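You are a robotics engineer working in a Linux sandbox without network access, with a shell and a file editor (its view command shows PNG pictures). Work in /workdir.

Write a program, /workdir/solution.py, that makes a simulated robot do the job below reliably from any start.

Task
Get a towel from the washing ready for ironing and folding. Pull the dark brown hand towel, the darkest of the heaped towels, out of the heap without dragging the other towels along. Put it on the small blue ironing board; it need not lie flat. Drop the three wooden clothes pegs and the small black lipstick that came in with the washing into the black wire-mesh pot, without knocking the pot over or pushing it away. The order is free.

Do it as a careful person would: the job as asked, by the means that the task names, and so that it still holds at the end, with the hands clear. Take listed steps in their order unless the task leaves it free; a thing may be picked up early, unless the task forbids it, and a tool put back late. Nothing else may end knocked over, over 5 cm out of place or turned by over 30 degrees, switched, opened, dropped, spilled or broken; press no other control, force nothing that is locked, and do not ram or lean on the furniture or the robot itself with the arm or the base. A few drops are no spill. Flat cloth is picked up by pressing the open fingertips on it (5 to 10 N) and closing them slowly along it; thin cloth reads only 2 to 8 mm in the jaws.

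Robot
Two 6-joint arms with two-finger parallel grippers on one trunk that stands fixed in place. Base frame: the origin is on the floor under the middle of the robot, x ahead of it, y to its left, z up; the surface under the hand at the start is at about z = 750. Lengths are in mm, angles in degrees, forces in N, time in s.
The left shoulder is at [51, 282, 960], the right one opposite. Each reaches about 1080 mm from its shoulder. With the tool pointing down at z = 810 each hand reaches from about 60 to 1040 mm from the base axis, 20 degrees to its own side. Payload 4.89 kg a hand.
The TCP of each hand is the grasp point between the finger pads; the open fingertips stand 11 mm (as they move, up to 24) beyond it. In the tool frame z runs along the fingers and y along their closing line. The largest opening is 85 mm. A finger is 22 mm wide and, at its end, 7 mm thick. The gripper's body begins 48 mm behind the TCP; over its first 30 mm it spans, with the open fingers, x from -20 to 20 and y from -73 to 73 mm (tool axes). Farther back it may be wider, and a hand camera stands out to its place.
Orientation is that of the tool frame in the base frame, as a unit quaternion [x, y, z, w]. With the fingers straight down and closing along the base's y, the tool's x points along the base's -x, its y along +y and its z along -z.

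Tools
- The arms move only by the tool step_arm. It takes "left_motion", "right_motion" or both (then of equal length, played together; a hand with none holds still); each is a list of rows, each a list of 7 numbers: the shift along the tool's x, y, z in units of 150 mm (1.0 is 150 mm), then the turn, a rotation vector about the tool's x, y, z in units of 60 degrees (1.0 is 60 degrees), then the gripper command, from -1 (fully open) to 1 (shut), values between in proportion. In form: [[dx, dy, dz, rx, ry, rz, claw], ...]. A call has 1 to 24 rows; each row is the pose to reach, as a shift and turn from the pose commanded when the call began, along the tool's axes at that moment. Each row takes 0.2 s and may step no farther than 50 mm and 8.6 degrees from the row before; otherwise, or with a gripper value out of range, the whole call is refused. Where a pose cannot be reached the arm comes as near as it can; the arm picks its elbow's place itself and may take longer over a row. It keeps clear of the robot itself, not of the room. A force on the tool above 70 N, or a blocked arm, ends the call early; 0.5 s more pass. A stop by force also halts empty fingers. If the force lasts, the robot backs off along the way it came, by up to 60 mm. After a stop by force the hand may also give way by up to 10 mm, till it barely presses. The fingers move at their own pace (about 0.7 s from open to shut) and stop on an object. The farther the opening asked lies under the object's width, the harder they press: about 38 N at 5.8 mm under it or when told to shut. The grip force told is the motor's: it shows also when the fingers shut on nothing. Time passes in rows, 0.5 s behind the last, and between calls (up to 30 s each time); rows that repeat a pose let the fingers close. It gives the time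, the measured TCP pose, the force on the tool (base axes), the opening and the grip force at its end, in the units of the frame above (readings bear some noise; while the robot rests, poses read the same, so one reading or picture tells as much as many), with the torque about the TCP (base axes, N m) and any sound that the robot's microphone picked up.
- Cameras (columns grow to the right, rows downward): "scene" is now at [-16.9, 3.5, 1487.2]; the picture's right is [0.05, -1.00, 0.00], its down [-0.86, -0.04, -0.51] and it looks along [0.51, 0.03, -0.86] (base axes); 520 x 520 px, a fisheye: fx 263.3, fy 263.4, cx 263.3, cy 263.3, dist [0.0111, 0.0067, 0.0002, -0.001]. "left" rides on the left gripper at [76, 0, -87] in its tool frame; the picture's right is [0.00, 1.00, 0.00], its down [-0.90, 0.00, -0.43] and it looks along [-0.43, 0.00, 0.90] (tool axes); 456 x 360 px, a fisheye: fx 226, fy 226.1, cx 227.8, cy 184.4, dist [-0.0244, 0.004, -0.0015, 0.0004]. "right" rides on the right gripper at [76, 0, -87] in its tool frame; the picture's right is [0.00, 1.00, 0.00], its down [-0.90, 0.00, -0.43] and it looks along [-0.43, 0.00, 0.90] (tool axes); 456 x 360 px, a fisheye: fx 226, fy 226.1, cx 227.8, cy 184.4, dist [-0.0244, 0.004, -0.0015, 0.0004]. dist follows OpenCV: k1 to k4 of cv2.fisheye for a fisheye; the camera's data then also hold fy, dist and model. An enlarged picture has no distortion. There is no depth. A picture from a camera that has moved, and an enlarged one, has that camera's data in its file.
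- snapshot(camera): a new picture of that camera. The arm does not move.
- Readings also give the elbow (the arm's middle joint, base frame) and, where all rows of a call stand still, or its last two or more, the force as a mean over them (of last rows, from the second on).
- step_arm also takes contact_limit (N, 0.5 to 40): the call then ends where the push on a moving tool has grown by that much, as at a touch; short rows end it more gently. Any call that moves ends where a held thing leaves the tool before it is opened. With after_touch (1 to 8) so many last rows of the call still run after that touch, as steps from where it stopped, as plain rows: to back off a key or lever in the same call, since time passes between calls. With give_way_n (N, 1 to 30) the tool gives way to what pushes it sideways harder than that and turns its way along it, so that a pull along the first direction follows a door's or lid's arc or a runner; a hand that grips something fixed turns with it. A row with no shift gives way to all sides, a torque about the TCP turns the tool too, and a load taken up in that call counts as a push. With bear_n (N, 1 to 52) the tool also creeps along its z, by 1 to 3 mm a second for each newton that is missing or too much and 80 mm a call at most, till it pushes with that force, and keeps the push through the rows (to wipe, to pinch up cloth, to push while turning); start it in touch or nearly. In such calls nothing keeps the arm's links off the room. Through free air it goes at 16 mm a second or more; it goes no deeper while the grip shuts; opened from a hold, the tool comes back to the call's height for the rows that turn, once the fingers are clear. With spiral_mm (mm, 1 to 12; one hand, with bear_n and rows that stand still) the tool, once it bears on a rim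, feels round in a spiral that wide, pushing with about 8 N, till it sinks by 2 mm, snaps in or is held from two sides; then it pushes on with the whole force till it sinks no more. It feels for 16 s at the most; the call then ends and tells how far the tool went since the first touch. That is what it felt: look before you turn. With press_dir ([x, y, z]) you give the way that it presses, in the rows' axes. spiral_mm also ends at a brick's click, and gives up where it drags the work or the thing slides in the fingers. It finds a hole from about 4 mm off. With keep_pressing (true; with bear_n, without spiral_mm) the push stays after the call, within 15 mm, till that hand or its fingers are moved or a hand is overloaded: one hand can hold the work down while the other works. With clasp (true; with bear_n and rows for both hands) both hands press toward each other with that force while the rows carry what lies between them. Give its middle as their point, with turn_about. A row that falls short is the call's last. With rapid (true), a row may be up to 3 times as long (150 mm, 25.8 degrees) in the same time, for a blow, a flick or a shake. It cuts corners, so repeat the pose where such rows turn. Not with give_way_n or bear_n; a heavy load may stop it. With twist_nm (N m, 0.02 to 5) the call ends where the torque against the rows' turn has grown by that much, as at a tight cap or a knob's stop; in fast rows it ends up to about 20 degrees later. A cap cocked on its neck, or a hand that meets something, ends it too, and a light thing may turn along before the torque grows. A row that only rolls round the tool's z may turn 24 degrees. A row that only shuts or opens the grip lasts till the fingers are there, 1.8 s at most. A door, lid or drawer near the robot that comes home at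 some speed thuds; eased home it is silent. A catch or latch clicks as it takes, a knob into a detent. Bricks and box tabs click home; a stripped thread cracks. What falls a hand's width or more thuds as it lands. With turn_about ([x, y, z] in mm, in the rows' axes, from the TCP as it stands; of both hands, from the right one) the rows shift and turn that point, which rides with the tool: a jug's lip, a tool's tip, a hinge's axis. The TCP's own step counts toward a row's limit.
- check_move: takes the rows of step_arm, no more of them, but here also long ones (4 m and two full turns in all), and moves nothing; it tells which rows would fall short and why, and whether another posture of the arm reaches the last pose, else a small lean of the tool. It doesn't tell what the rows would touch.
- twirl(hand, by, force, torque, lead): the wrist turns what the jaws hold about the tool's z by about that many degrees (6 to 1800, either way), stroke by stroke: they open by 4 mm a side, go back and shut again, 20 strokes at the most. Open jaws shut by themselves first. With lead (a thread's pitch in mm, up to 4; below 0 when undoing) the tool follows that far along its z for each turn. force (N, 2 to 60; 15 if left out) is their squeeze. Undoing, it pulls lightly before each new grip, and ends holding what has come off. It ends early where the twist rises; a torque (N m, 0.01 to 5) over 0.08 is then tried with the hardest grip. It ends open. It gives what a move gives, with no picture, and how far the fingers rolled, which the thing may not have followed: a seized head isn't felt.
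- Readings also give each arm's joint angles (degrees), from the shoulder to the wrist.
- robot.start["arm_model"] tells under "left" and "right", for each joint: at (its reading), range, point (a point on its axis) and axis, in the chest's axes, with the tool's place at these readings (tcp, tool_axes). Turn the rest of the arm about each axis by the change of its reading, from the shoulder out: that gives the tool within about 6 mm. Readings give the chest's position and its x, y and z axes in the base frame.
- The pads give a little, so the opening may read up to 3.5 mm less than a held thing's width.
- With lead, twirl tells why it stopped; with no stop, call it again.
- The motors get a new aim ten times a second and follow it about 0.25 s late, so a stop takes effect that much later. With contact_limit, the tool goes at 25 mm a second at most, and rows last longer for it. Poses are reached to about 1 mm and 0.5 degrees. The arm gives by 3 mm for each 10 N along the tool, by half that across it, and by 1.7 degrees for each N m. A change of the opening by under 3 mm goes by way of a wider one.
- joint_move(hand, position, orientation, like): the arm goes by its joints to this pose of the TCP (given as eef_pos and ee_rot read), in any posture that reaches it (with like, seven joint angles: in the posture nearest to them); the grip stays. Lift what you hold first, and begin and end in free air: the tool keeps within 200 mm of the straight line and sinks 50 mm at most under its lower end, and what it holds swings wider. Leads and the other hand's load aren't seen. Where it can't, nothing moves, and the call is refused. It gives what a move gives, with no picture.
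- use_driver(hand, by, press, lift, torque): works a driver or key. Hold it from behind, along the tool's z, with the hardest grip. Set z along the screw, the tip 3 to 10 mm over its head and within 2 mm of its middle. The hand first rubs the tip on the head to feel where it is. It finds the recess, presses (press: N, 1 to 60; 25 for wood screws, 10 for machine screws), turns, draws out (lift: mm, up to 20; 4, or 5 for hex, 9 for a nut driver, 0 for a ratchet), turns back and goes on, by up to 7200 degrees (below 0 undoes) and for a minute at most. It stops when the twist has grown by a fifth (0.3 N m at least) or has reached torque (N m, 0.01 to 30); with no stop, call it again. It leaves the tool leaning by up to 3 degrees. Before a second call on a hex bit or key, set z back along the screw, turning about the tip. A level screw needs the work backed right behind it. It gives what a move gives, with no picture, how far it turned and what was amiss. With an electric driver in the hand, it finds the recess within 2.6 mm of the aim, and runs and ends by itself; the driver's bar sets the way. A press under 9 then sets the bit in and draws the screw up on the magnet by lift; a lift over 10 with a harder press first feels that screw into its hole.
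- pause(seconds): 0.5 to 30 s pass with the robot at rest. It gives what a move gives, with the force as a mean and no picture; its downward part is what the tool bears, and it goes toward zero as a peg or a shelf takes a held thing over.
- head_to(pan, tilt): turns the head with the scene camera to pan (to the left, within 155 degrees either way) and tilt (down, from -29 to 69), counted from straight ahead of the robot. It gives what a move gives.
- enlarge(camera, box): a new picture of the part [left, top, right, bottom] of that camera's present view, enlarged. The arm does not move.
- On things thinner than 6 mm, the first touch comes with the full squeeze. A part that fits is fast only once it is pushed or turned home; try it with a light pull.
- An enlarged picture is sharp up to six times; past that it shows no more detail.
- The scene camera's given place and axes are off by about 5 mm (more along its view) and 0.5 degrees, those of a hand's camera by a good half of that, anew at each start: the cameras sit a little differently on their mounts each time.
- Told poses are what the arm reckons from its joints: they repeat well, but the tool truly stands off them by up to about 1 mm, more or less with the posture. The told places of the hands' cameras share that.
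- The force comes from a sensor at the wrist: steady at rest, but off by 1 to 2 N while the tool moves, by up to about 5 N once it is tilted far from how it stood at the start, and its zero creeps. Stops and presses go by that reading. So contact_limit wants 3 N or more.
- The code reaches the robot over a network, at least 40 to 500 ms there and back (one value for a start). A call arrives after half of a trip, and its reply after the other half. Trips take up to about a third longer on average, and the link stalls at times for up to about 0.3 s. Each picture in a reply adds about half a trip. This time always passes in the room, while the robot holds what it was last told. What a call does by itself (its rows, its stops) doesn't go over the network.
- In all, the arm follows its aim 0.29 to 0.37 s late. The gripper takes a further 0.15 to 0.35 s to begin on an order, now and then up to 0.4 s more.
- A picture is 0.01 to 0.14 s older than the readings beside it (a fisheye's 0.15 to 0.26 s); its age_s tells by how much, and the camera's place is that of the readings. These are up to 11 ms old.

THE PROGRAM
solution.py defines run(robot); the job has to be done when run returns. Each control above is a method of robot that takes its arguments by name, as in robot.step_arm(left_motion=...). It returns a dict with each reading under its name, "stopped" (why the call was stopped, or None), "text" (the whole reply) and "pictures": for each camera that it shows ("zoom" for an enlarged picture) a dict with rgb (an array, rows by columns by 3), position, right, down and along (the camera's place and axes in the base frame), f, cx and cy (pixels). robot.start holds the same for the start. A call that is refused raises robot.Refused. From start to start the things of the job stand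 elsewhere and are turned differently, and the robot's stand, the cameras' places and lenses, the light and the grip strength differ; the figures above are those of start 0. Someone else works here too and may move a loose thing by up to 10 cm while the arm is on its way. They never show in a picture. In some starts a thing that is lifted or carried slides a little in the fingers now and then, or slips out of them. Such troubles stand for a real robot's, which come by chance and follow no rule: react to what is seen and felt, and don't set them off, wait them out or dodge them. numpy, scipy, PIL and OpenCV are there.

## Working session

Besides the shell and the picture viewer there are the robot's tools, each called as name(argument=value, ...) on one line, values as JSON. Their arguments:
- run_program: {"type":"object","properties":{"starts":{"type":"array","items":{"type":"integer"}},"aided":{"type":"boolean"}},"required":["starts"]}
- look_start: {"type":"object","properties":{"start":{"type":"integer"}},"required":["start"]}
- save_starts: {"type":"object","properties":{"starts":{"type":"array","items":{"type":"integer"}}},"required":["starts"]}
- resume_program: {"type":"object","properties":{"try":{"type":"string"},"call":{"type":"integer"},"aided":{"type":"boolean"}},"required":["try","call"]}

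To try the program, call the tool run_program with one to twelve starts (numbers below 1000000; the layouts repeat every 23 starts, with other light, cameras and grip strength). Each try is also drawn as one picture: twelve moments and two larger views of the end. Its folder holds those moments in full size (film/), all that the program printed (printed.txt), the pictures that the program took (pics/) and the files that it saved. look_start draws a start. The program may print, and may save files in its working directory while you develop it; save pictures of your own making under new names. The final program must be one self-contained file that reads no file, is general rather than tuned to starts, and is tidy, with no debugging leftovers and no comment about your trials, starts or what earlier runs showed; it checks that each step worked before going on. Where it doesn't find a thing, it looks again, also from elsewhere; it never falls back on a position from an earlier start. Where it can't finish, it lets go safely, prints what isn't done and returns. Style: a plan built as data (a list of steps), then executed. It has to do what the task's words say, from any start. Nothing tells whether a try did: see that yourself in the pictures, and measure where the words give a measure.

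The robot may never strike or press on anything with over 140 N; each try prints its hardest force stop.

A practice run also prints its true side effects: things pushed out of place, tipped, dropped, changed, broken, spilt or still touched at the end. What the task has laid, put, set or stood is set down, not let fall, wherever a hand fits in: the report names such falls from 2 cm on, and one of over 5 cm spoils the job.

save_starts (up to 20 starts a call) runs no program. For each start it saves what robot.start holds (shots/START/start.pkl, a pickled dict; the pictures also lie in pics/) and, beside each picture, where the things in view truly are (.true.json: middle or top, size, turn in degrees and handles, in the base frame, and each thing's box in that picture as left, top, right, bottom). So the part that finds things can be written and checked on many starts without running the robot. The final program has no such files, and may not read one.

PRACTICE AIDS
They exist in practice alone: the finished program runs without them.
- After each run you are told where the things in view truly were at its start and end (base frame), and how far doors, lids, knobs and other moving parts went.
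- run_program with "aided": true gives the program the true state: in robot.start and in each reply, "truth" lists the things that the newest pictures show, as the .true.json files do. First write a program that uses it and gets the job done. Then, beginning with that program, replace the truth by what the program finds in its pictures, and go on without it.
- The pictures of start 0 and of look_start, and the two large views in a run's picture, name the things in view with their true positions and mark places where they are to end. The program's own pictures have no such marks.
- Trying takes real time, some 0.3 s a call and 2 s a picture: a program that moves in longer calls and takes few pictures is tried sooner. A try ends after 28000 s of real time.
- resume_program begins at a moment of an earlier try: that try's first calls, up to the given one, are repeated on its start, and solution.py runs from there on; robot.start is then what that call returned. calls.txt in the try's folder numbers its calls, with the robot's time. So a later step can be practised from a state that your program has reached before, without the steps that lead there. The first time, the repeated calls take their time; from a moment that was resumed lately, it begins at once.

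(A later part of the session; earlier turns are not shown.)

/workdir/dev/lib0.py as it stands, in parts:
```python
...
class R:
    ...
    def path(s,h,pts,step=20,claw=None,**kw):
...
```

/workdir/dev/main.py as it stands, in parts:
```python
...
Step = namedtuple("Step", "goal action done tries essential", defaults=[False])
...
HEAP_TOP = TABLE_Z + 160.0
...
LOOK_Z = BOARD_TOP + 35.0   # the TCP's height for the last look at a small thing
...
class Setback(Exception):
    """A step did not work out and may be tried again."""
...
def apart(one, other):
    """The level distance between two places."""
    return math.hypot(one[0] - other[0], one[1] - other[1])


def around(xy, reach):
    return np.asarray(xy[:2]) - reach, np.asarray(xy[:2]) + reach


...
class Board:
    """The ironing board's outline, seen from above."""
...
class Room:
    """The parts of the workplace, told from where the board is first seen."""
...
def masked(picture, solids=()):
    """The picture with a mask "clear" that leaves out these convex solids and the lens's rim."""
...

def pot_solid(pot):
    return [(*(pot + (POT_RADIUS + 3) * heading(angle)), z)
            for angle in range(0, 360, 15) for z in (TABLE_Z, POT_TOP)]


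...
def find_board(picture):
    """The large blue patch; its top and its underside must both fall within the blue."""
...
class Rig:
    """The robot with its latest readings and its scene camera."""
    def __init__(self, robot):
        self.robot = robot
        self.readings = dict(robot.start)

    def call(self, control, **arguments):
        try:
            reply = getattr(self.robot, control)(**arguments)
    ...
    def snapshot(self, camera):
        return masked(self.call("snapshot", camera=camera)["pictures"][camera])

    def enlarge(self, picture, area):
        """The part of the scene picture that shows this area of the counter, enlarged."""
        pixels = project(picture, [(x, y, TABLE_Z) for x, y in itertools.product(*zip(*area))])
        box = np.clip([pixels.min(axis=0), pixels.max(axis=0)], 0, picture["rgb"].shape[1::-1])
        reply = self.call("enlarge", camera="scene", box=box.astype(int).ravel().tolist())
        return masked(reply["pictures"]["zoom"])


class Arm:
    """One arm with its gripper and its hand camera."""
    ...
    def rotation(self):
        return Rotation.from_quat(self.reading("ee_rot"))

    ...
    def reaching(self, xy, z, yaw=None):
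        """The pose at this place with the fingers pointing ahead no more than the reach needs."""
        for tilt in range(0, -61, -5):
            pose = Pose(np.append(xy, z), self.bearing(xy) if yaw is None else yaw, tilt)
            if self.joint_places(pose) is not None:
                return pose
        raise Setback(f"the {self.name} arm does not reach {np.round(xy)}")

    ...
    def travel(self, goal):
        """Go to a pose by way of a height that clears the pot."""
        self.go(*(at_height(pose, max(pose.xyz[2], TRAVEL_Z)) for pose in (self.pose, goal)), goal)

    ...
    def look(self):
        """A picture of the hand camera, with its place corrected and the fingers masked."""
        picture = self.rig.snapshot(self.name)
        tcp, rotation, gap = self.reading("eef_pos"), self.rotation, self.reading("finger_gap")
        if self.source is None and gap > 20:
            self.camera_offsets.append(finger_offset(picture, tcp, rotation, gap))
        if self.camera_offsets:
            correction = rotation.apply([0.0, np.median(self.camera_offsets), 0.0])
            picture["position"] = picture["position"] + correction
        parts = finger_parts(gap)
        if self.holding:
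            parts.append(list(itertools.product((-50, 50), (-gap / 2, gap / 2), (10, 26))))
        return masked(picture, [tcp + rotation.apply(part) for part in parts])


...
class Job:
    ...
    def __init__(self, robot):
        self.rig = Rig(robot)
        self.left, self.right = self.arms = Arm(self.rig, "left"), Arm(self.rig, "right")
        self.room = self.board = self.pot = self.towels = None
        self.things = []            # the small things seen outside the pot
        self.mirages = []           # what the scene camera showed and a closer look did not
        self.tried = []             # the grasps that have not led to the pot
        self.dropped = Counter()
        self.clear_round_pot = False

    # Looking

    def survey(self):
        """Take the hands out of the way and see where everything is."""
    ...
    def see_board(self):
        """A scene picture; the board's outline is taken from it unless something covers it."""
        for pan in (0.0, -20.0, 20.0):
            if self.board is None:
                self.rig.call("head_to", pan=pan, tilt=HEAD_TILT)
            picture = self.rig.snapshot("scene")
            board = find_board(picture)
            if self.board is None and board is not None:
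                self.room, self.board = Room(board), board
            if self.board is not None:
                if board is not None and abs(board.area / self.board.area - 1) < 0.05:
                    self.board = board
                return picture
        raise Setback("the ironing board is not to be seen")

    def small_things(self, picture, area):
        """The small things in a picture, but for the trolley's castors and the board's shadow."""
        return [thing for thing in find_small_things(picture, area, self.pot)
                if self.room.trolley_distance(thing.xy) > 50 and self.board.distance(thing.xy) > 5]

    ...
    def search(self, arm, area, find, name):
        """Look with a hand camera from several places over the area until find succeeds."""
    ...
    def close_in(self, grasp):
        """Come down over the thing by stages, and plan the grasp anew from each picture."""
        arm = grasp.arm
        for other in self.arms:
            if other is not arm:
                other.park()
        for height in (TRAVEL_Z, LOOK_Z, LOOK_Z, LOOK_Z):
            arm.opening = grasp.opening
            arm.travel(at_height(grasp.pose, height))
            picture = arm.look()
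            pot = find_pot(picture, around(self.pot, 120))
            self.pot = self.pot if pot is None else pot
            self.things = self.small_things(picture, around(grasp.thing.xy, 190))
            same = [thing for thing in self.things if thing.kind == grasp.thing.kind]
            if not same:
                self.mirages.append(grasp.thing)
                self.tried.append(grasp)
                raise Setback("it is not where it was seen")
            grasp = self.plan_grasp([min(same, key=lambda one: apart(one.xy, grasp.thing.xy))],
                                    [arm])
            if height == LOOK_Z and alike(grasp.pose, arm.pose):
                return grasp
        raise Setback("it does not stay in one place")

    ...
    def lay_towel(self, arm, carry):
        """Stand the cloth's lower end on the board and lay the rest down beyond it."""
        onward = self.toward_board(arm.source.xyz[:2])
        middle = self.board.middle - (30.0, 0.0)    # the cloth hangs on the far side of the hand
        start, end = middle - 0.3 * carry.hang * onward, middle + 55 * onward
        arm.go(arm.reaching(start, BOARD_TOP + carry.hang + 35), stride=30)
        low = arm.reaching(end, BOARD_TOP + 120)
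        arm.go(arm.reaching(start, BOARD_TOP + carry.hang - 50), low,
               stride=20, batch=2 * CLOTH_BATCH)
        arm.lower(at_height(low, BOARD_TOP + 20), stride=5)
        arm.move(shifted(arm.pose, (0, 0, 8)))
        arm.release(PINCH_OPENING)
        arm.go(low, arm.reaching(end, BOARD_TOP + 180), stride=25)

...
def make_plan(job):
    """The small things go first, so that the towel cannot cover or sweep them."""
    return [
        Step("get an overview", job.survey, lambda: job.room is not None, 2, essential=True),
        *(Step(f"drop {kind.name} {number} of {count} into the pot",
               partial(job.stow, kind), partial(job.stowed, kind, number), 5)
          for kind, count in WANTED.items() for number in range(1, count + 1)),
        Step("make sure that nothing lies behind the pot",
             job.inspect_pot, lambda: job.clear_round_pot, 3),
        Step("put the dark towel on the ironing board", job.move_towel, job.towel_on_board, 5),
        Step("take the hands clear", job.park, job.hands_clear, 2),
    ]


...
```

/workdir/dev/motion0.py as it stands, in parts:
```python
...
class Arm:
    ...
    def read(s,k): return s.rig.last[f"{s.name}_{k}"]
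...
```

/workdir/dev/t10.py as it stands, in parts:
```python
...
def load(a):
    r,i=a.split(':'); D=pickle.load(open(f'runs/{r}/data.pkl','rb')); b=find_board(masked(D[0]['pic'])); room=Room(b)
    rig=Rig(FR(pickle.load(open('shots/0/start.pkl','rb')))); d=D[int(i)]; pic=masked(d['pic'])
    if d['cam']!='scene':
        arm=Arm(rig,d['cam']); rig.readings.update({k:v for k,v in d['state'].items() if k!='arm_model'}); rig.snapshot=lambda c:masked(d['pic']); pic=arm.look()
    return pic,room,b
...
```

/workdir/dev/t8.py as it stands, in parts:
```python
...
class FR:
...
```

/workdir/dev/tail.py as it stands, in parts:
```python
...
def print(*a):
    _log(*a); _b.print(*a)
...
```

View /workdir/v/ends.png

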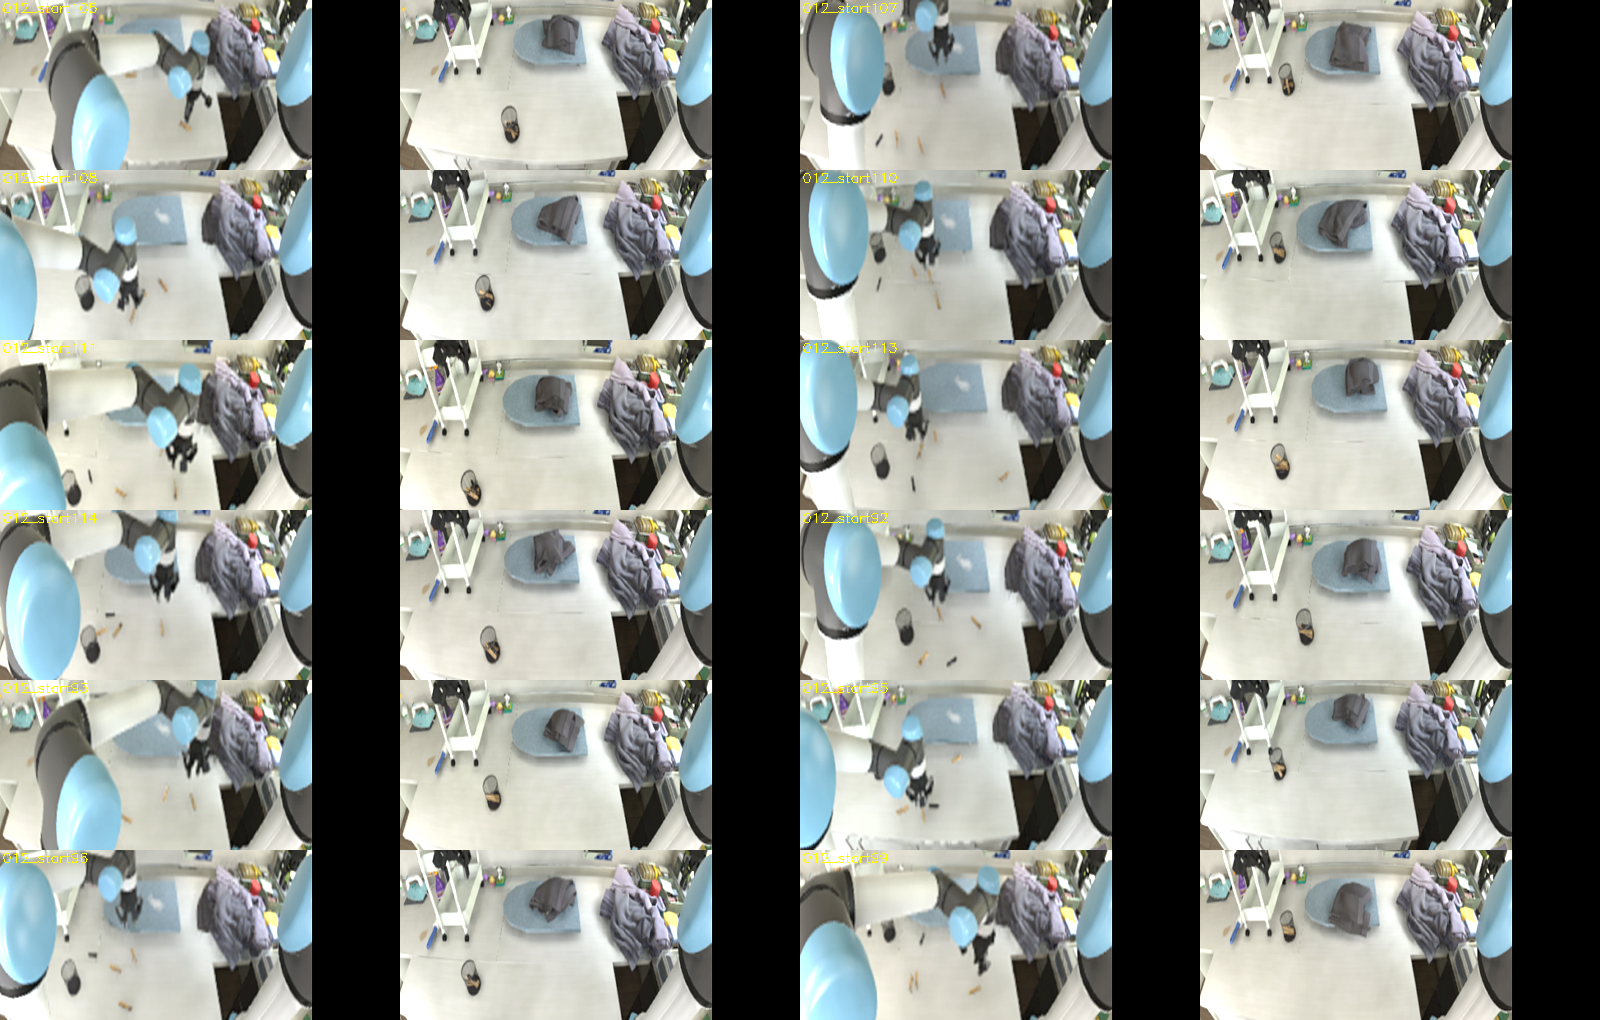

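```bash
cd /workdir && cat > dev/t15.py <<'EOF'
import sys; sys.path.insert(0,'dev')
from t8 import *
import glob,re
stand={}
for s in range(23):
    import json
    t=json.load(open(glob.glob(f'shots/{s}/pics/*scene.true.json')[0]))
    t=t if isinstance(t,list) else t.get('things',t)
    c=[x for x in t if 'dark brown' in x['name']][0]['centre']
    stand[s]=np.round((np.array(c[:2])-(838,-501))/50)*50
start=pickle.load(open('shots/0/start.pkl','rb'))
for r in sorted(sum([glob.glob(p) for p in sys.argv[1:]],[])):
    s=int(r.split('start')[1]); true=np.array([670,-240])+stand[s%23]
    D=pickle.load(open(r+'/data.pkl','rb')); b=find_board(masked(D[0]['pic']))
    d=next(d for d in D if d['cam']=='right')
    rig=Rig(FR(start)); arm=Arm(rig,'right'); rig.readings.update({k:v for k,v in d['state'].items() if k!='arm_model'}); rig.snapshot=lambda c:masked(d['pic']); pic=arm.look()
    h=find_board(pic)
    L=[l for l in open(r+'/log.txt') if re.match(r'#\d+ r',l) and 'stopped' in l]
    hand=np.array(eval(re.search(r'\[.*?\]',L[-1]).group()))
    print(r[5:],'scene',b.low-true,b.high-true-(300,500),'hand',h and (h.low-true,h.high[0]-true[0]-300),'release',(hand[:2]-true-(150,200)).round())
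EOF
python3 dev/t15.py 'runs/01[02]_*'
```

```text
010_start71 scene [2.5 0. ] [ 7.5 -7.5] hand (array([2.5, 7.5]), np.float64(-5.0)) release [-24.  53.]
010_start74 scene [-17.5   2.5] [-22.5 -15. ] hand (array([0. , 2.5]), np.float64(-10.0)) release [-52.  49.]
010_start75 scene [ 7.5 -2.5] [20.  -7.5] hand (array([0. , 2.5]), np.float64(-12.5)) release [-13.  51.]
010_start77 scene [-17.5   2.5] [-5. -5.] hand (array([ 0. , -2.5]), np.float64(-12.5)) release [-42.  54.]
010_start78 scene [ 7.5 -2.5] [ 12.5 -10. ] hand (array([-2.5,  5. ]), np.float64(-7.5)) release [-21.  52.]
010_start79 scene [-10.   0.] [-10.  -17.5] hand (array([5. , 2.5]), np.float64(-5.0)) release [-41.  48.]
010_start81 scene [-2.5 -5. ] [  2.5 -15. ] hand (array([-2.5,  0. ]), np.float64(-15.0)) release [-29.  47.]
010_start86 scene [0.  2.5] [17.5  2.5] hand (array([2.5, 7.5]), np.float64(-7.5)) release [-17.  57.]
012_start105 scene [-7.5  2.5] [ 2.5 -5. ] hand (array([ 2.5, 10. ]), np.float64(0.0)) release [-32.  54.]
012_start107 scene [-10.    2.5] [-5. -5.] hand (array([ 7.5, -5. ]), np.float64(-7.5)) release [-38.  54.]
012_start108 scene [-12.5   7.5] [-17.5  -2.5] hand (array([-2.5,  5. ]), np.float64(-10.0)) release [-42.  59.]
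012_start110 scene [0.  2.5] [ 7.5 -5. ] hand (array([0., 0.]), np.float64(-10.0)) release [-25.  53.]
012_start111 scene [-20.    7.5] [-22.5  -7.5] hand (array([2.5, 5. ]), np.float64(-5.0)) release [-47.  58.]
012_start113 scene [2.5 5. ] [12.5  2.5] hand (array([ 5., 10.]), np.float64(0.0)) release [-20.  59.]
012_start114 scene [-12.5   0. ] [-2.5 -2.5] hand (array([-2.5, -5. ]), np.float64(-17.5)) release [-37.  57.]
012_start92 scene [-2.5 -2.5] [  5. -10.] hand (array([5. , 2.5]), np.float64(-7.5)) release [-26.  50.]
012_start93 scene [-25.   5.] [-25.   -7.5] hand (array([-2.5,  5. ]), np.float64(-10.0)) release [-48.  52.]
012_start95 scene [-2.5 12.5] [7.5 5. ] hand (array([0., 0.]), np.float64(-12.5)) release [-19.  64.]
012_start96 scene [-2.5  5. ] [ 0.  -2.5] hand (array([-5.,  0.]), np.float64(-12.5)) release [-20.  55.]
012_start99 scene [-25.    7.5] [-27.5 -10. ] hand (array([ 2.5, -2.5]), np.float64(-10.0)) release [-61.  54.]
```

```bash
cd /workdir && cp dev/main.py dev/main_012.py && python3 - <<'EOF'
p='dev/main.py'; s=open(p).read()
def rep(a,b):
    global s
    assert s.count(a)==1,(s.count(a),a); s=s.replace(a,b)
rep('''def pot_solid(pot):
''','''def corrected(picture, offset):
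    """The picture with its camera's place moved by this offset."""
    return {**picture, "position": np.add(picture["position"], offset)}


def pot_solid(pot):
''')
rep('''        self.readings = dict(robot.start)

''','''        self.readings = dict(robot.start)
        self.scene_offset = np.zeros(3)

''')
rep('''    def enlarge(self, picture, area):
''','''    def scene(self):
        return corrected(self.snapshot("scene"), self.scene_offset)

    def enlarge(self, picture, area):
''')
rep('''        return masked(reply["pictures"]["zoom"])
''','''        return corrected(masked(reply["pictures"]["zoom"]), self.scene_offset)
''')
rep('''            correction = rotation.apply([0.0, np.median(self.camera_offsets), 0.0])
            picture["position"] = picture["position"] + correction
''','''            picture = corrected(picture, rotation.apply([0.0, np.median(self.camera_offsets), 0.0]))
''')
rep('''            picture = self.rig.snapshot("scene")
''','''            picture = self.rig.scene()
''')
rep('''        self.clear_round_pot = False

''','''        self.aligned = self.clear_round_pot = False

''')
rep('''    def small_things(self, picture, area):
''','''    def align_cameras(self):
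        """Correct the scene camera's told place by a close look at the board's near corner."""
        self.right.travel(self.right.reaching(self.board.low + (60.0, -170.0), HEAP_TOP + 90))
        self.see_board()
        board = find_board(self.right.look())
        if board is None or apart(board.low, self.board.low) > 60:
            raise Setback("hand and head do not see the board in the same place")
        shift = board.low - self.board.low
        self.rig.scene_offset[:2] += shift
        self.board = Board(self.board.outline + shift)
        self.room, self.aligned = Room(self.board), True
        self.survey()

    def small_things(self, picture, area):
''')
rep('''            self.things = self.small_things(picture, around(grasp.thing.xy, 190))
            same = [thing for thing in self.things if thing.kind == grasp.thing.kind]
''','''            seen = self.small_things(picture, around(grasp.thing.xy, 190))
            # From close by, the fingers may hide a neighbour that the picture before showed.
            self.things = seen + [old for old in self.things if height == LOOK_Z
                                  and all(apart(old.xy, new.xy) > 12 for new in seen)]
            same = [thing for thing in seen if thing.kind == grasp.thing.kind]
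''')
rep('''        Step("get an overview", job.survey, lambda: job.room is not None, 2, essential=True),
''','''        Step("get an overview", job.survey, lambda: job.room is not None, 2, essential=True),
        Step("align the cameras", job.align_cameras, lambda: job.aligned, 2),
''')
rep("middle = self.board.middle - (30.0, 0.0)    #","middle = self.board.middle - (20.0, 0.0)    #")
open(p,'w').write(s)
EOF
awk 'length>100' dev/main.py; cat dev/main.py dev/tail.py > solution.py; python3 -c "import solution"; python3 -c "
print([(s,s%23) for s in (122,128,131,135,126,120,137,129)])"
```

```text
[(122, 7), (128, 13), (131, 16), (135, 20), (126, 11), (120, 5), (137, 22), (129, 14)]
```

run_program(starts=[122,128,131,135,126,120,137,129])

```text
start 122: the program ran to its end; ended at 221 s after 128 calls; force stops 0; side effects: none; picture: runs/013_start122/film.png
truly, at the start (base frame, mm): dark brown hand towel middle [888.0, -451.0, 763.0], its own corners [[971.0, -584.0, 753.0], [686.0, -484.0, 754.0], [736.0, -533.0, 754.0], [950.0, -609.0, 759.0]], 27% lying open; table ironing board top [870.0, 10.0, 800.0], turned -90.0 degrees; clothes peg middle [494.0, 176.0, 755.0], turned -174.0 degrees; pen pot middle [705.0, 386.0, 799.0], turned -42.0 degrees; clothes peg middle [477.0, 204.0, 755.0], turned 179.0 degrees; clothes peg middle [459.0, -134.0, 755.0], turned -72.0 degrees; black lipstick middle [678.0, 167.0, 757.0], turned 162.0 degrees; clothes peg jaw middle [483.0, 212.0, 755.0], turned to -0.0 degrees (shut 0.0, open 17.0); clothes peg jaw middle [499.0, 185.0, 755.0], turned to -0.0 degrees (shut 0.0, open 17.0); clothes peg jaw middle [450.0, -131.0, 755.0], turned to -0.0 degrees (shut 0.0, open 17.0)
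truly, at the end (base frame, mm): dark brown hand towel middle [875.0, -11.0, 828.0], its own corners [[920.0, -107.0, 803.0], [741.0, -34.0, 804.0], [725.0, 1.0, 810.0], [949.0, -165.0, 805.0]], 18% lying open; table ironing board top [870.0, 10.0, 800.0], turned -90.0 degrees; clothes peg middle [699.0, 386.0, 791.0], turned 92.0 degrees; pen pot middle [705.0, 386.0, 799.0], turned -42.0 degrees; black lipstick middle [703.0, 379.0, 802.0], turned 96.0 degrees; clear box lid middle [453.0, -788.0, 833.0], turned to -0.0 degrees (shut 0.0, open 100.0); black brush case middle [458.0, -710.0, 788.0], turned -90.0 degrees; grey make-up box middle [458.0, -774.0, 786.0], turned -90.0 degrees; clear storage box middle [455.0, -788.0, 790.0], turned -90.0 degrees
truly, parts that move: clothes peg jaw turns from 0 (shut) to 17 (open) degrees: -0 at the start, -0 to -0 on the way, -0 at the end; clothes peg jaw turns from 0 (shut) to 17 (open) degrees: -0 at the start, -0 to -0 on the way, -0 at the end; clothes peg jaw turns from 0 (shut) to 17 (open) degrees: -0 at the start, -0 to -0 on the way, -0 at the end; clear box lid turns from 0 (shut) to 100 (open) degrees: -0 at the start, -0 to -0 on the way, -0 at the end; clothes peg jaw turns from 0 (shut) to 17 (open) degrees: -0 at the start, -0 to -0 on the way, -0 at the end; top white drawer unit drawer slides from 0 (shut) to 475 (open) mm: 0 at the start, 0 to 0 on the way, 0 at the end; second white drawer unit drawer slides from 0 (shut) to 475 (open) mm: -0 at the start, -0 to -0 on the way, -0 at the end; third white drawer unit drawer slides from 0 (shut) to 475 (open) mm: 0 at the start, 0 to 0 on the way, 0 at the end
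The job is done.
calls 128 sim 220.7 real 1777

start 128: the program ran to its end; ended at 222 s after 127 calls; force stops 0; side effects: none; picture: runs/013_start128/film.png
truly, at the start (base frame, mm): dark brown hand towel middle [938.0, -501.0, 763.0], its own corners [[1021.0, -634.0, 753.0], [736.0, -534.0, 754.0], [786.0, -584.0, 754.0], [999.0, -659.0, 759.0]], 27% lying open; table ironing board top [920.0, -40.0, 800.0], turned -90.0 degrees; clothes peg middle [720.0, -240.0, 755.0], turned 104.0 degrees; pen pot middle [470.0, 203.0, 799.0], turned -36.0 degrees; clothes peg middle [732.0, 121.0, 755.0], turned 93.0 degrees; clothes peg middle [491.0, -194.0, 755.0], turned 62.0 degrees; black lipstick middle [651.0, 318.0, 757.0], turned 121.0 degrees; clothes peg jaw middle [740.0, 116.0, 755.0], turned to -0.0 degrees (shut 0.0, open 17.0); slate grey hand towel middle [816.0, -573.0, 816.0], its own corners [[970.0, -529.0, 837.0], [618.0, -546.0, 735.0], [659.0, -687.0, 819.0], [989.0, -715.0, 753.0]], 26% lying open; clothes peg jaw middle [729.0, -244.0, 755.0], turned to -0.0 degrees (shut 0.0, open 17.0)
truly, at the end (base frame, mm): dark brown hand towel middle [952.0, -72.0, 838.0], its own corners [[1010.0, -129.0, 803.0], [818.0, -101.0, 805.0], [918.0, -181.0, 836.0], [963.0, -139.0, 802.0]], 15% lying open; clothes peg middle [465.0, 199.0, 783.0], turned 123.0 degrees; pen pot middle [470.0, 203.0, 799.0], turned -36.0 degrees; clothes peg middle [466.0, 202.0, 795.0], turned 84.0 degrees; clothes peg middle [469.0, 203.0, 773.0], turned -81.0 degrees; black lipstick middle [482.0, 211.0, 761.0], turned 117.0 degrees; clear box lid middle [503.0, -838.0, 833.0], turned to -0.0 degrees (shut 0.0, open 100.0); black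 brush case middle [508.0, -760.0, 788.0], turned -90.0 degrees; clothes peg jaw middle [473.0, 197.0, 793.0], turned to -0.0 degrees (shut 0.0, open 17.0); clothes peg jaw middle [474.0, 199.0, 781.0], turned to -0.0 degrees (shut 0.0, open 17.0); clothes peg jaw middle [468.0, 210.0, 767.0], turned to -0.0 degrees (shut 0.0, open 17.0); grey make-up box middle [508.0, -824.0, 786.0], turned -90.0 degrees
truly, parts that move: clothes peg jaw turns from 0 (shut) to 17 (open) degrees: -0 at the start, -0 to -0 on the way, -0 at the end; clothes peg jaw turns from 0 (shut) to 17 (open) degrees: -0 at the start, -0 to -0 on the way, -0 at the end; clear box lid turns from 0 (shut) to 100 (open) degrees: -0 at the start, -0 to -0 on the way, -0 at the end; clothes peg jaw turns from 0 (shut) to 17 (open) degrees: -0 at the start, -0 to -0 on the way, -0 at the end; clothes peg jaw turns from 0 (shut) to 17 (open) degrees: -0 at the start, -0 to -0 on the way, -0 at the end; top white drawer unit drawer slides from 0 (shut) to 475 (open) mm: 0 at the start, 0 to 0 on the way, 0 at the end; second white drawer unit drawer slides from 0 (shut) to 475 (open) mm: -0 at the start, -0 to -0 on the way, -0 at the end; third white drawer unit drawer slides from 0 (shut) to 475 (open) mm: 0 at the start, 0 to 0 on the way, 0 at the end
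The job is done.
calls 127 sim 221.7 real 1520

start 131: the program ran to its end; ended at 211 s after 128 calls; force stops 0; side effects: none; picture: runs/013_start131/film.png
truly, at the start (base frame, mm): dark brown hand towel middle [888.0, -501.0, 763.0], its own corners [[971.0, -634.0, 753.0], [686.0, -534.0, 754.0], [736.0, -584.0, 754.0], [949.0, -659.0, 759.0]], 27% lying open; table ironing board top [870.0, -40.0, 800.0], turned -90.0 degrees; clothes peg middle [523.0, 49.0, 755.0], turned 62.0 degrees; pen pot middle [482.0, 344.0, 799.0], turned -17.0 degrees; clothes peg middle [550.0, -73.0, 755.0], turned 41.0 degrees; clothes peg middle [431.0, 84.0, 755.0], turned 160.0 degrees; black lipstick middle [663.0, 297.0, 757.0], turned -5.0 degrees; clothes peg jaw middle [550.0, -83.0, 755.0], turned to -0.0 degrees (shut 0.0, open 17.0); clothes peg jaw middle [439.0, 89.0, 755.0], turned to -0.0 degrees (shut 0.0, open 17.0); clothes peg jaw middle [527.0, 40.0, 755.0], turned to -0.0 degrees (shut 0.0, open 17.0)
truly, at the end (base frame, mm): dark brown hand towel middle [878.0, -79.0, 841.0], its own corners [[851.0, -188.0, 804.0], [762.0, -120.0, 804.0], [801.0, -134.0, 875.0], [893.0, -124.0, 803.0]], 14% lying open; table ironing board top [870.0, -40.0, 800.0], turned -90.0 degrees; clothes peg middle [484.0, 346.0, 786.0], turned -80.0 degrees; pen pot middle [482.0, 344.0, 799.0], turned -17.0 degrees; clothes peg middle [490.0, 343.0, 781.0], turned -91.0 degrees; clothes peg middle [483.0, 343.0, 765.0], turned -122.0 degrees; black lipstick middle [496.0, 335.0, 791.0], turned -124.0 degrees; clothes peg jaw middle [477.0, 349.0, 793.0], turned to -0.0 degrees (shut 0.0, open 17.0); clothes peg jaw middle [496.0, 350.0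, 779.0], turned to -0.0 degrees (shut 0.0, open 17.0); clothes peg jaw middle [487.0, 350.0, 771.0], turned to -0.0 degrees (shut 0.0, open 17.0); clear box lid middle [453.0, -838.0, 833.0], turned to -0.0 degrees (shut 0.0, open 100.0); black brush case middle [458.0, -760.0, 788.0], turned -90.0 degrees; grey make-up box middle [458.0, -824.0, 786.0], turned -90.0 degrees
truly, parts that move: clothes peg jaw turns from 0 (shut) to 17 (open) degrees: -0 at the start, -0 to -0 on the way, -0 at the end; clothes peg jaw turns from 0 (shut) to 17 (open) degrees: -0 at the start, -0 to -0 on the way, -0 at the end; clothes peg jaw turns from 0 (shut) to 17 (open) degrees: -0 at the start, -0 to -0 on the way, -0 at the end; clear box lid turns from 0 (shut) to 100 (open) degrees: -0 at the start, -0 to -0 on the way, -0 at the end; top white drawer unit drawer slides from 0 (shut) to 475 (open) mm: 0 at the start, 0 to 0 on the way, 0 at the end; second white drawer unit drawer slides from 0 (shut) to 475 (open) mm: -0 at the start, -0 to -0 on the way, -0 at the end; clothes peg jaw turns from 0 (shut) to 17 (open) degrees: -0 at the start, -0 to -0 on the way, -0 at the end; clothes peg jaw turns from 0 (shut) to 17 (open) degrees: -0 at the start, -0 to -0 on the way, -0 at the end
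The job is done.
calls 128 sim 210.8 real 1623

start 135: the program ran to its end; ended at 233 s after 128 calls; force stops 0; side effects: none; picture: runs/013_start135/film.png
truly, at the start (base frame, mm): dark brown hand towel middle [938.0, -401.0, 763.0], its own corners [[1021.0, -534.0, 753.0], [736.0, -434.0, 754.0], [786.0, -484.0, 754.0], [999.0, -559.0, 759.0]], 27% lying open; table ironing board top [920.0, 60.0, 800.0], turned -90.0 degrees; clothes peg middle [511.0, -73.0, 755.0], turned 13.0 degrees; pen pot middle [490.0, 224.0, 799.0], turned 77.0 degrees; clothes peg middle [630.0, 29.0, 755.0], turned -106.0 degrees; clothes peg middle [694.0, 229.0, 755.0], turned -14.0 degrees; black lipstick middle [501.0, 330.0, 757.0], turned 56.0 degrees; clothes peg jaw middle [508.0, -81.0, 755.0], turned to -0.0 degrees (shut 0.0, open 17.0); clothes peg jaw middle [625.0, 36.0, 755.0], turned to -0.0 degrees (shut 0.0, open 17.0); clothes peg jaw middle [687.0, 223.0, 755.0], turned to -0.0 degrees (shut 0.0, open 17.0)
truly, at the end (base frame, mm): dark brown hand towel middle [951.0, 62.0, 826.0], its own corners [[969.0, -88.0, 804.0], [836.0, 21.0, 807.0], [839.0, -11.0, 804.0], [980.0, -61.0, 804.0]], 20% lying open; table ironing board top [920.0, 60.0, 800.0], turned -90.0 degrees; clothes peg middle [492.0, 224.0, 781.0], turned -92.0 degrees; pen pot middle [490.0, 224.0, 799.0], turned 78.0 degrees; clothes peg middle [503.0, 221.0, 784.0], turned 92.0 degrees; black lipstick middle [482.0, 210.0, 789.0], turned 148.0 degrees; clear box lid middle [503.0, -738.0, 833.0], turned to -0.0 degrees (shut 0.0, open 100.0); black brush case middle [508.0, -660.0, 788.0], turned -90.0 degrees; grey make-up box middle [508.0, -724.0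, 786.0], turned -90.0 degrees; clothes peg jaw middle [485.0, 230.0, 783.0], turned to -0.0 degrees (shut 0.0, open 17.0); clothes peg jaw middle [484.0, 229.0, 772.0], turned to -0.0 degrees (shut 0.0, open 17.0); clothes peg jaw middle [503.0, 222.0, 774.0], turned to -0.0 degrees (shut 0.0, open 17.0); clear storage box middle [505.0, -738.0, 790.0], turned -90.0 degrees; face towel carton middle [511.0, -802.0, 789.0], turned -90.0 degrees
truly, parts that move: clothes peg jaw turns from 0 (shut) to 17 (open) degrees: -0 at the start, -0 to -0 on the way, -0 at the end; clothes peg jaw turns from 0 (shut) to 17 (open) degrees: -0 at the start, -0 to -0 on the way, -0 at the end; clothes peg jaw turns from 0 (shut) to 17 (open) degrees: -0 at the start, -0 to -0 on the way, -0 at the end; clear box lid turns from 0 (shut) to 100 (open) degrees: -0 at the start, -0 to -0 on the way, -0 at the end; top white drawer unit drawer slides from 0 (shut) to 475 (open) mm: 0 at the start, 0 to 0 on the way, 0 at the end; trolley castor turns from 0 (shut) to 360 (open) degrees: 0 at the start, 0 to 0 on the way, 0 at the end; trolley wheel turns from 0 (shut) to 360 (open) degrees: 0 at the start, 0 to 0 on the way, 0 at the end; second white drawer unit drawer slides from 0 (shut) to 475 (open) mm: -0 at the start, -0 to -0 on the way, -0 at the end
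The job is done.
calls 128 sim 232.3 real 1816

start 126: the program ran to its end; ended at 228 s after 127 calls; force stops 0; side effects: none; picture: runs/013_start126/film.png
truly, at the start (base frame, mm): dark brown hand towel middle [938.0, -401.0, 763.0], its own corners [[1021.0, -534.0, 753.0], [736.0, -434.0, 754.0], [786.0, -484.0, 754.0], [999.0, -559.0, 759.0]], 27% lying open; table ironing board top [920.0, 60.0, 800.0], turned -90.0 degrees; clothes peg middle [500.0, -24.0, 755.0], turned 46.0 degrees; pen pot middle [517.0, 460.0, 799.0], turned -155.0 degrees; clothes peg middle [643.0, 42.0, 755.0], turned -23.0 degrees; clothes peg middle [556.0, -142.0, 755.0], turned 170.0 degrees; black lipstick middle [676.0, 389.0, 757.0], turned 147.0 degrees; clothes peg jaw middle [563.0, -135.0, 755.0], turned to -0.0 degrees (shut 0.0, open 17.0); clothes peg jaw middle [502.0, -33.0, 755.0], turned to -0.0 degrees (shut 0.0, open 17.0); clothes peg jaw middle [635.0, 37.0, 755.0], turned to -0.0 degrees (shut 0.0, open 17.0)
truly, at the end (base frame, mm): dark brown hand towel middle [947.0, 59.0, 832.0], its own corners [[976.0, -106.0, 805.0], [834.0, 25.0, 804.0], [817.0, 18.0, 843.0], [996.0, -88.0, 805.0]], 18% lying open; table ironing board top [920.0, 60.0, 800.0], turned -90.0 degrees; clothes peg middle [521.0, 461.0, 791.0], turned -89.0 degrees; pen pot middle [517.0, 460.0, 799.0], turned -155.0 degrees; clothes peg middle [520.0, 463.0, 767.0], turned 144.0 degrees; black lipstick middle [519.0, 454.0, 801.0], turned 94.0 degrees; clear box lid middle [503.0, -738.0, 833.0], turned to -0.0 degrees (shut 0.0, open 100.0); black brush case middle [508.0, -660.0, 788.0], turned -90.0 degrees; clothes peg jaw middle [513.0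, 466.0, 793.0], turned to -0.0 degrees (shut 0.0, open 17.0); grey make-up box middle [508.0, -724.0, 786.0], turned -90.0 degrees; clothes peg jaw middle [514.0, 467.0, 782.0], turned to -0.0 degrees (shut 0.0, open 17.0); clothes peg jaw middle [520.0, 453.0, 767.0], turned to -0.0 degrees (shut 0.0, open 17.0); clear storage box middle [505.0, -738.0, 790.0], turned -90.0 degrees; face towel carton middle [511.0, -802.0, 789.0], turned -90.0 degrees
truly, parts that move: clothes peg jaw turns from 0 (shut) to 17 (open) degrees: -0 at the start, -0 to -0 on the way, -0 at the end; clothes peg jaw turns from 0 (shut) to 17 (open) degrees: -0 at the start, -0 to -0 on the way, -0 at the end; clothes peg jaw turns from 0 (shut) to 17 (open) degrees: -0 at the start, -0 to -0 on the way, -0 at the end; clear box lid turns from 0 (shut) to 100 (open) degrees: -0 at the start, -0 to -0 on the way, -0 at the end; clothes peg jaw turns from 0 (shut) to 17 (open) degrees: -0 at the start, -0 to -0 on the way, -0 at the end; top white drawer unit drawer slides from 0 (shut) to 475 (open) mm: 0 at the start, 0 to 0 on the way, 0 at the end; second white drawer unit drawer slides from 0 (shut) to 475 (open) mm: -0 at the start, -0 to -0 on the way, -0 at the end; third white drawer unit drawer slides from 0 (shut) to 475 (open) mm: 0 at the start, 0 to 0 on the way, 0 at the end
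The job is done.
calls 127 sim 227.1 real 1872

start 120: the program ran to its end; ended at 242 s after 127 calls; force stops 0; side effects: none; picture: runs/013_start120/film.png
truly, at the start (base frame, mm): dark brown hand towel middle [838.0, -451.0, 763.0], its own corners [[921.0, -584.0, 753.0], [636.0, -484.0, 754.0], [686.0, -534.0, 754.0], [899.0, -609.0, 759.0]], 27% lying open; table ironing board top [820.0, 10.0, 800.0], turned -90.0 degrees; clothes peg middle [408.0, -1.0, 755.0], turned 19.0 degrees; pen pot middle [495.0, 449.0, 799.0], turned 92.0 degrees; clothes peg middle [537.0, -24.0, 755.0], turned -102.0 degrees; clothes peg middle [597.0, -24.0, 755.0], turned 109.0 degrees; black lipstick middle [636.0, 216.0, 757.0], turned -97.0 degrees; clothes peg jaw middle [606.0, -27.0, 755.0], turned to -0.0 degrees (shut 0.0, open 17.0); trolley castor middle [657.0, 533.0, 778.0], turned to 0.0 degrees (shut 0.0, open 360.0); clothes peg jaw middle [530.0, -17.0, 755.0], turned to -0.0 degrees (shut 0.0, open 17.0); trolley wheel middle [652.0, 533.0, 765.0], turned to 0.0 degrees (shut 0.0, open 360.0); cream trolley middle [838.0, 625.0, 1132.0], turned -90.0 degrees; table ironing board middle [820.0, 60.0, 775.0], turned -90.0 degrees; slate grey hand towel middle [716.0, -523.0, 816.0], its own corners [[870.0, -479.0, 837.0], [518.0, -496.0, 735.0], [559.0, -637.0, 819.0], [889.0, -665.0, 753.0]], 26% lying open; clothes peg jaw middle [405.0, -10.0, 755.0], turned to -0.0 degrees (shut 0.0, open 17.0)
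truly, at the end (base frame, mm): dark brown hand towel middle [828.0, 4.0, 826.0], its own corners [[861.0, -122.0, 805.0], [702.0, -36.0, 803.0], [705.0, -68.0, 804.0], [860.0, -92.0, 805.0]], 21% lying open; table ironing board top [820.0, 10.0, 800.0], turned -90.0 degrees; clothes peg middle [495.0, 449.0, 773.0], turned -58.0 degrees; pen pot middle [495.0, 449.0, 799.0], turned 92.0 degrees; clothes peg middle [480.0, 449.0, 778.0], turned 90.0 degrees; clothes peg middle [500.0, 446.0, 787.0], turned 76.0 degrees; black lipstick middle [488.0, 442.0, 794.0], turned 66.0 degrees; clear box lid middle [403.0, -788.0, 833.0], turned to -0.0 degrees (shut 0.0, open 100.0); black brush case middle [408.0, -710.0, 788.0], turned -90.0 degrees; clothes peg jaw middle [487.0, 443.0, 778.0], turned to -0.0 degrees (shut 0.0, open 17.0); clothes peg jaw middle [498.0, 443.0, 778.0], turned to -0.0 degrees (shut 0.0, open 17.0); clothes peg jaw middle [491.0, 456.0, 767.0], turned to -0.0 degrees (shut 0.0, open 17.0); grey make-up box middle [408.0, -774.0, 786.0], turned -90.0 degrees; clear storage box middle [405.0, -788.0, 790.0], turned -90.0 degrees
truly, parts that move: clothes peg jaw turns from 0 (shut) to 17 (open) degrees: -0 at the start, -0 to -0 on the way, -0 at the end; trolley castor turns from 0 (shut) to 360 (open) degrees: 0 at the start, 0 to 0 on the way, 0 at the end; clothes peg jaw turns from 0 (shut) to 17 (open) degrees: -0 at the start, -0 to -0 on the way, -0 at the end; trolley wheel turns from 0 (shut) to 360 (open) degrees: 0 at the start, 0 to 0 on the way, 0 at the end; clothes peg jaw turns from 0 (shut) to 17 (open) degrees: -0 at the start, -0 to -0 on the way, -0 at the end; clear box lid turns from 0 (shut) to 100 (open) degrees: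 -0 at the start, -0 to -0 on the way, -0 at the end; clothes peg jaw turns from 0 (shut) to 17 (open) degrees: -0 at the start, -0 to -0 on the way, -0 at the end; top white drawer unit drawer slides from 0 (shut) to 475 (open) mm: 0 at the start, 0 to 0 on the way, 0 at the end
The job is done.
calls 127 sim 240.7 real 1859

start 137: the program ran to its end; ended at 252 s after 138 calls; force stops 0; side effects: none; picture: runs/013_start137/film.png
truly, at the start (base frame, mm): dark brown hand towel middle [888.0, -451.0, 763.0], its own corners [[971.0, -584.0, 753.0], [686.0, -484.0, 754.0], [736.0, -534.0, 754.0], [949.0, -609.0, 759.0]], 27% lying open; table ironing board top [870.0, 10.0, 800.0], turned -90.0 degrees; clothes peg middle [521.0, 172.0, 755.0], turned 144.0 degrees; pen pot middle [430.0, 300.0, 799.0], turned 52.0 degrees; clothes peg middle [517.0, 271.0, 755.0], turned -67.0 degrees; clothes peg middle [540.0, -66.0, 755.0], turned 4.0 degrees; black lipstick middle [587.0, 226.0, 757.0], turned 95.0 degrees; clothes peg jaw middle [535.0, -74.0, 755.0], turned to -0.0 degrees (shut 0.0, open 17.0); clothes peg jaw middle [508.0, 273.0, 755.0], turned to -0.0 degrees (shut 0.0, open 17.0); clothes peg jaw middle [530.0, 175.0, 755.0], turned to -0.0 degrees (shut 0.0, open 17.0); slate grey hand towel middle [766.0, -523.0, 816.0], its own corners [[920.0, -479.0, 837.0], [568.0, -496.0, 735.0], [609.0, -637.0, 819.0], [939.0, -665.0, 753.0]], 26% lying open; table ironing board middle [870.0, 60.0, 775.0], turned -90.0 degrees
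truly, at the end (base frame, mm): dark brown hand towel middle [894.0, -8.0, 827.0], its own corners [[894.0, -95.0, 803.0], [778.0, -72.0, 804.0], [796.0, -73.0, 825.0], [935.0, -116.0, 806.0]], 21% lying open; table ironing board top [870.0, 10.0, 800.0], turned -90.0 degrees; clothes peg middle [425.0, 300.0, 795.0], turned 98.0 degrees; pen pot middle [430.0, 300.0, 799.0], turned 52.0 degrees; clothes peg middle [426.0, 300.0, 784.0], turned 99.0 degrees; clothes peg middle [426.0, 300.0, 773.0], turned -83.0 degrees; black lipstick middle [432.0, 293.0, 805.0], turned 88.0 degrees; clear box lid middle [453.0, -788.0, 833.0], turned to -0.0 degrees (shut 0.0, open 100.0); clothes peg jaw middle [433.0, 295.0, 793.0], turned to -0.0 degrees (shut 0.0, open 17.0); black brush case middle [458.0, -710.0, 788.0], turned -90.0 degrees; clothes peg jaw middle [434.0, 295.0, 783.0], turned to -0.0 degrees (shut 0.0, open 17.0); clothes peg jaw middle [425.0, 307.0, 767.0], turned to -0.0 degrees (shut 0.0, open 17.0); grey make-up box middle [458.0, -774.0, 786.0], turned -90.0 degrees; clear storage box middle [455.0, -788.0, 790.0], turned -90.0 degrees
truly, parts that move: clothes peg jaw turns from 0 (shut) to 17 (open) degrees: -0 at the start, -0 to -0 on the way, -0 at the end; clothes peg jaw turns from 0 (shut) to 17 (open) degrees: -0 at the start, -0 to -0 on the way, -0 at the end; clothes peg jaw turns from 0 (shut) to 17 (open) degrees: -0 at the start, -0 to -0 on the way, -0 at the end; clear box lid turns from 0 (shut) to 100 (open) degrees: -0 at the start, -0 to -0 on the way, -0 at the end; clothes peg jaw turns from 0 (shut) to 17 (open) degrees: -0 at the start, -0 to -0 on the way, -0 at the end; top white drawer unit drawer slides from 0 (shut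) to 475 (open) mm: 0 at the start, 0 to 0 on the way, 0 at the end; second white drawer unit drawer slides from 0 (shut) to 475 (open) mm: -0 at the start, -0 to -0 on the way, -0 at the end; third white drawer unit drawer slides from 0 (shut) to 475 (open) mm: 0 at the start, 0 to 0 on the way, 0 at the end
Setback in the step to drop clothes peg 3 of 3 into the pot: it is not where it was seen.
The job is done.
calls 138 sim 251.2 real 1844

start 129: the program ran to its end; ended at 248 s after 126 calls; force stops 0; side effects: none; picture: runs/013_start129/film.png
truly, at the start (base frame, mm): dark brown hand towel middle [938.0, -401.0, 763.0], its own corners [[1021.0, -534.0, 753.0], [736.0, -434.0, 754.0], [786.0, -484.0, 754.0], [999.0, -559.0, 759.0]], 27% lying open; table ironing board top [920.0, 60.0, 800.0], turned -90.0 degrees; clothes peg middle [659.0, 176.0, 755.0], turned -82.0 degrees; pen pot middle [618.0, 318.0, 799.0], turned 118.0 degrees; clothes peg middle [715.0, 27.0, 755.0], turned -60.0 degrees; clothes peg middle [566.0, -93.0, 755.0], turned 122.0 degrees; black lipstick middle [574.0, 186.0, 757.0], turned -123.0 degrees; clothes peg jaw middle [575.0, -94.0, 755.0], turned to -0.0 degrees (shut 0.0, open 17.0); clothes peg jaw middle [650.0, 181.0, 755.0], turned to -0.0 degrees (shut 0.0, open 17.0); clothes peg jaw middle [706.0, 28.0, 755.0], turned to -0.0 degrees (shut 0.0, open 17.0)
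truly, at the end (base frame, mm): dark brown hand towel middle [930.0, 60.0, 826.0], its own corners [[958.0, -132.0, 803.0], [828.0, 40.0, 846.0], [849.0, -15.0, 818.0], [1003.0, -77.0, 810.0]], 21% lying open; table ironing board top [920.0, 60.0, 800.0], turned -90.0 degrees; clothes peg middle [605.0, 321.0, 777.0], turned 78.0 degrees; pen pot middle [618.0, 318.0, 799.0], turned 118.0 degrees; clothes peg middle [626.0, 316.0, 785.0], turned -110.0 degrees; clothes peg middle [618.0, 318.0, 766.0], turned 101.0 degrees; black lipstick middle [615.0, 310.0, 793.0], turned 19.0 degrees; clear box lid middle [503.0, -738.0, 833.0], turned to -0.0 degrees (shut 0.0, open 100.0); black brush case middle [508.0, -660.0, 788.0], turned -90.0 degrees; grey make-up box middle [508.0, -724.0, 786.0], turned -90.0 degrees; clothes peg jaw middle [621.0, 323.0, 786.0], turned to -0.0 degrees (shut 0.0, open 17.0); clothes peg jaw middle [609.0, 312.0, 778.0], turned to -0.0 degrees (shut 0.0, open 17.0); clear storage box middle [505.0, -738.0, 790.0], turned -90.0 degrees; face towel carton middle [511.0, -802.0, 789.0], turned -90.0 degrees; clothes peg jaw middle [620.0, 311.0, 772.0], turned to -0.0 degrees (shut 0.0, open 17.0)
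truly, parts that move: clothes peg jaw turns from 0 (shut) to 17 (open) degrees: -0 at the start, -0 to -0 on the way, -0 at the end; clothes peg jaw turns from 0 (shut) to 17 (open) degrees: -0 at the start, -0 to -0 on the way, -0 at the end; clothes peg jaw turns from 0 (shut) to 17 (open) degrees: -0 at the start, -0 to -0 on the way, -0 at the end; clear box lid turns from 0 (shut) to 100 (open) degrees: -0 at the start, -0 to -0 on the way, -0 at the end; clothes peg jaw turns from 0 (shut) to 17 (open) degrees: -0 at the start, -0 to -0 on the way, -0 at the end; top white drawer unit drawer slides from 0 (shut) to 475 (open) mm: 0 at the start, 0 to 0 on the way, 0 at the end; second white drawer unit drawer slides from 0 (shut) to 475 (open) mm: -0 at the start, -0 to -0 on the way, -0 at the end; third white drawer unit drawer slides from 0 (shut) to 475 (open) mm: 0 at the start, 0 to 0 on the way, 0 at the end
The job is done.
calls 126 sim 246.5 real 1863
```

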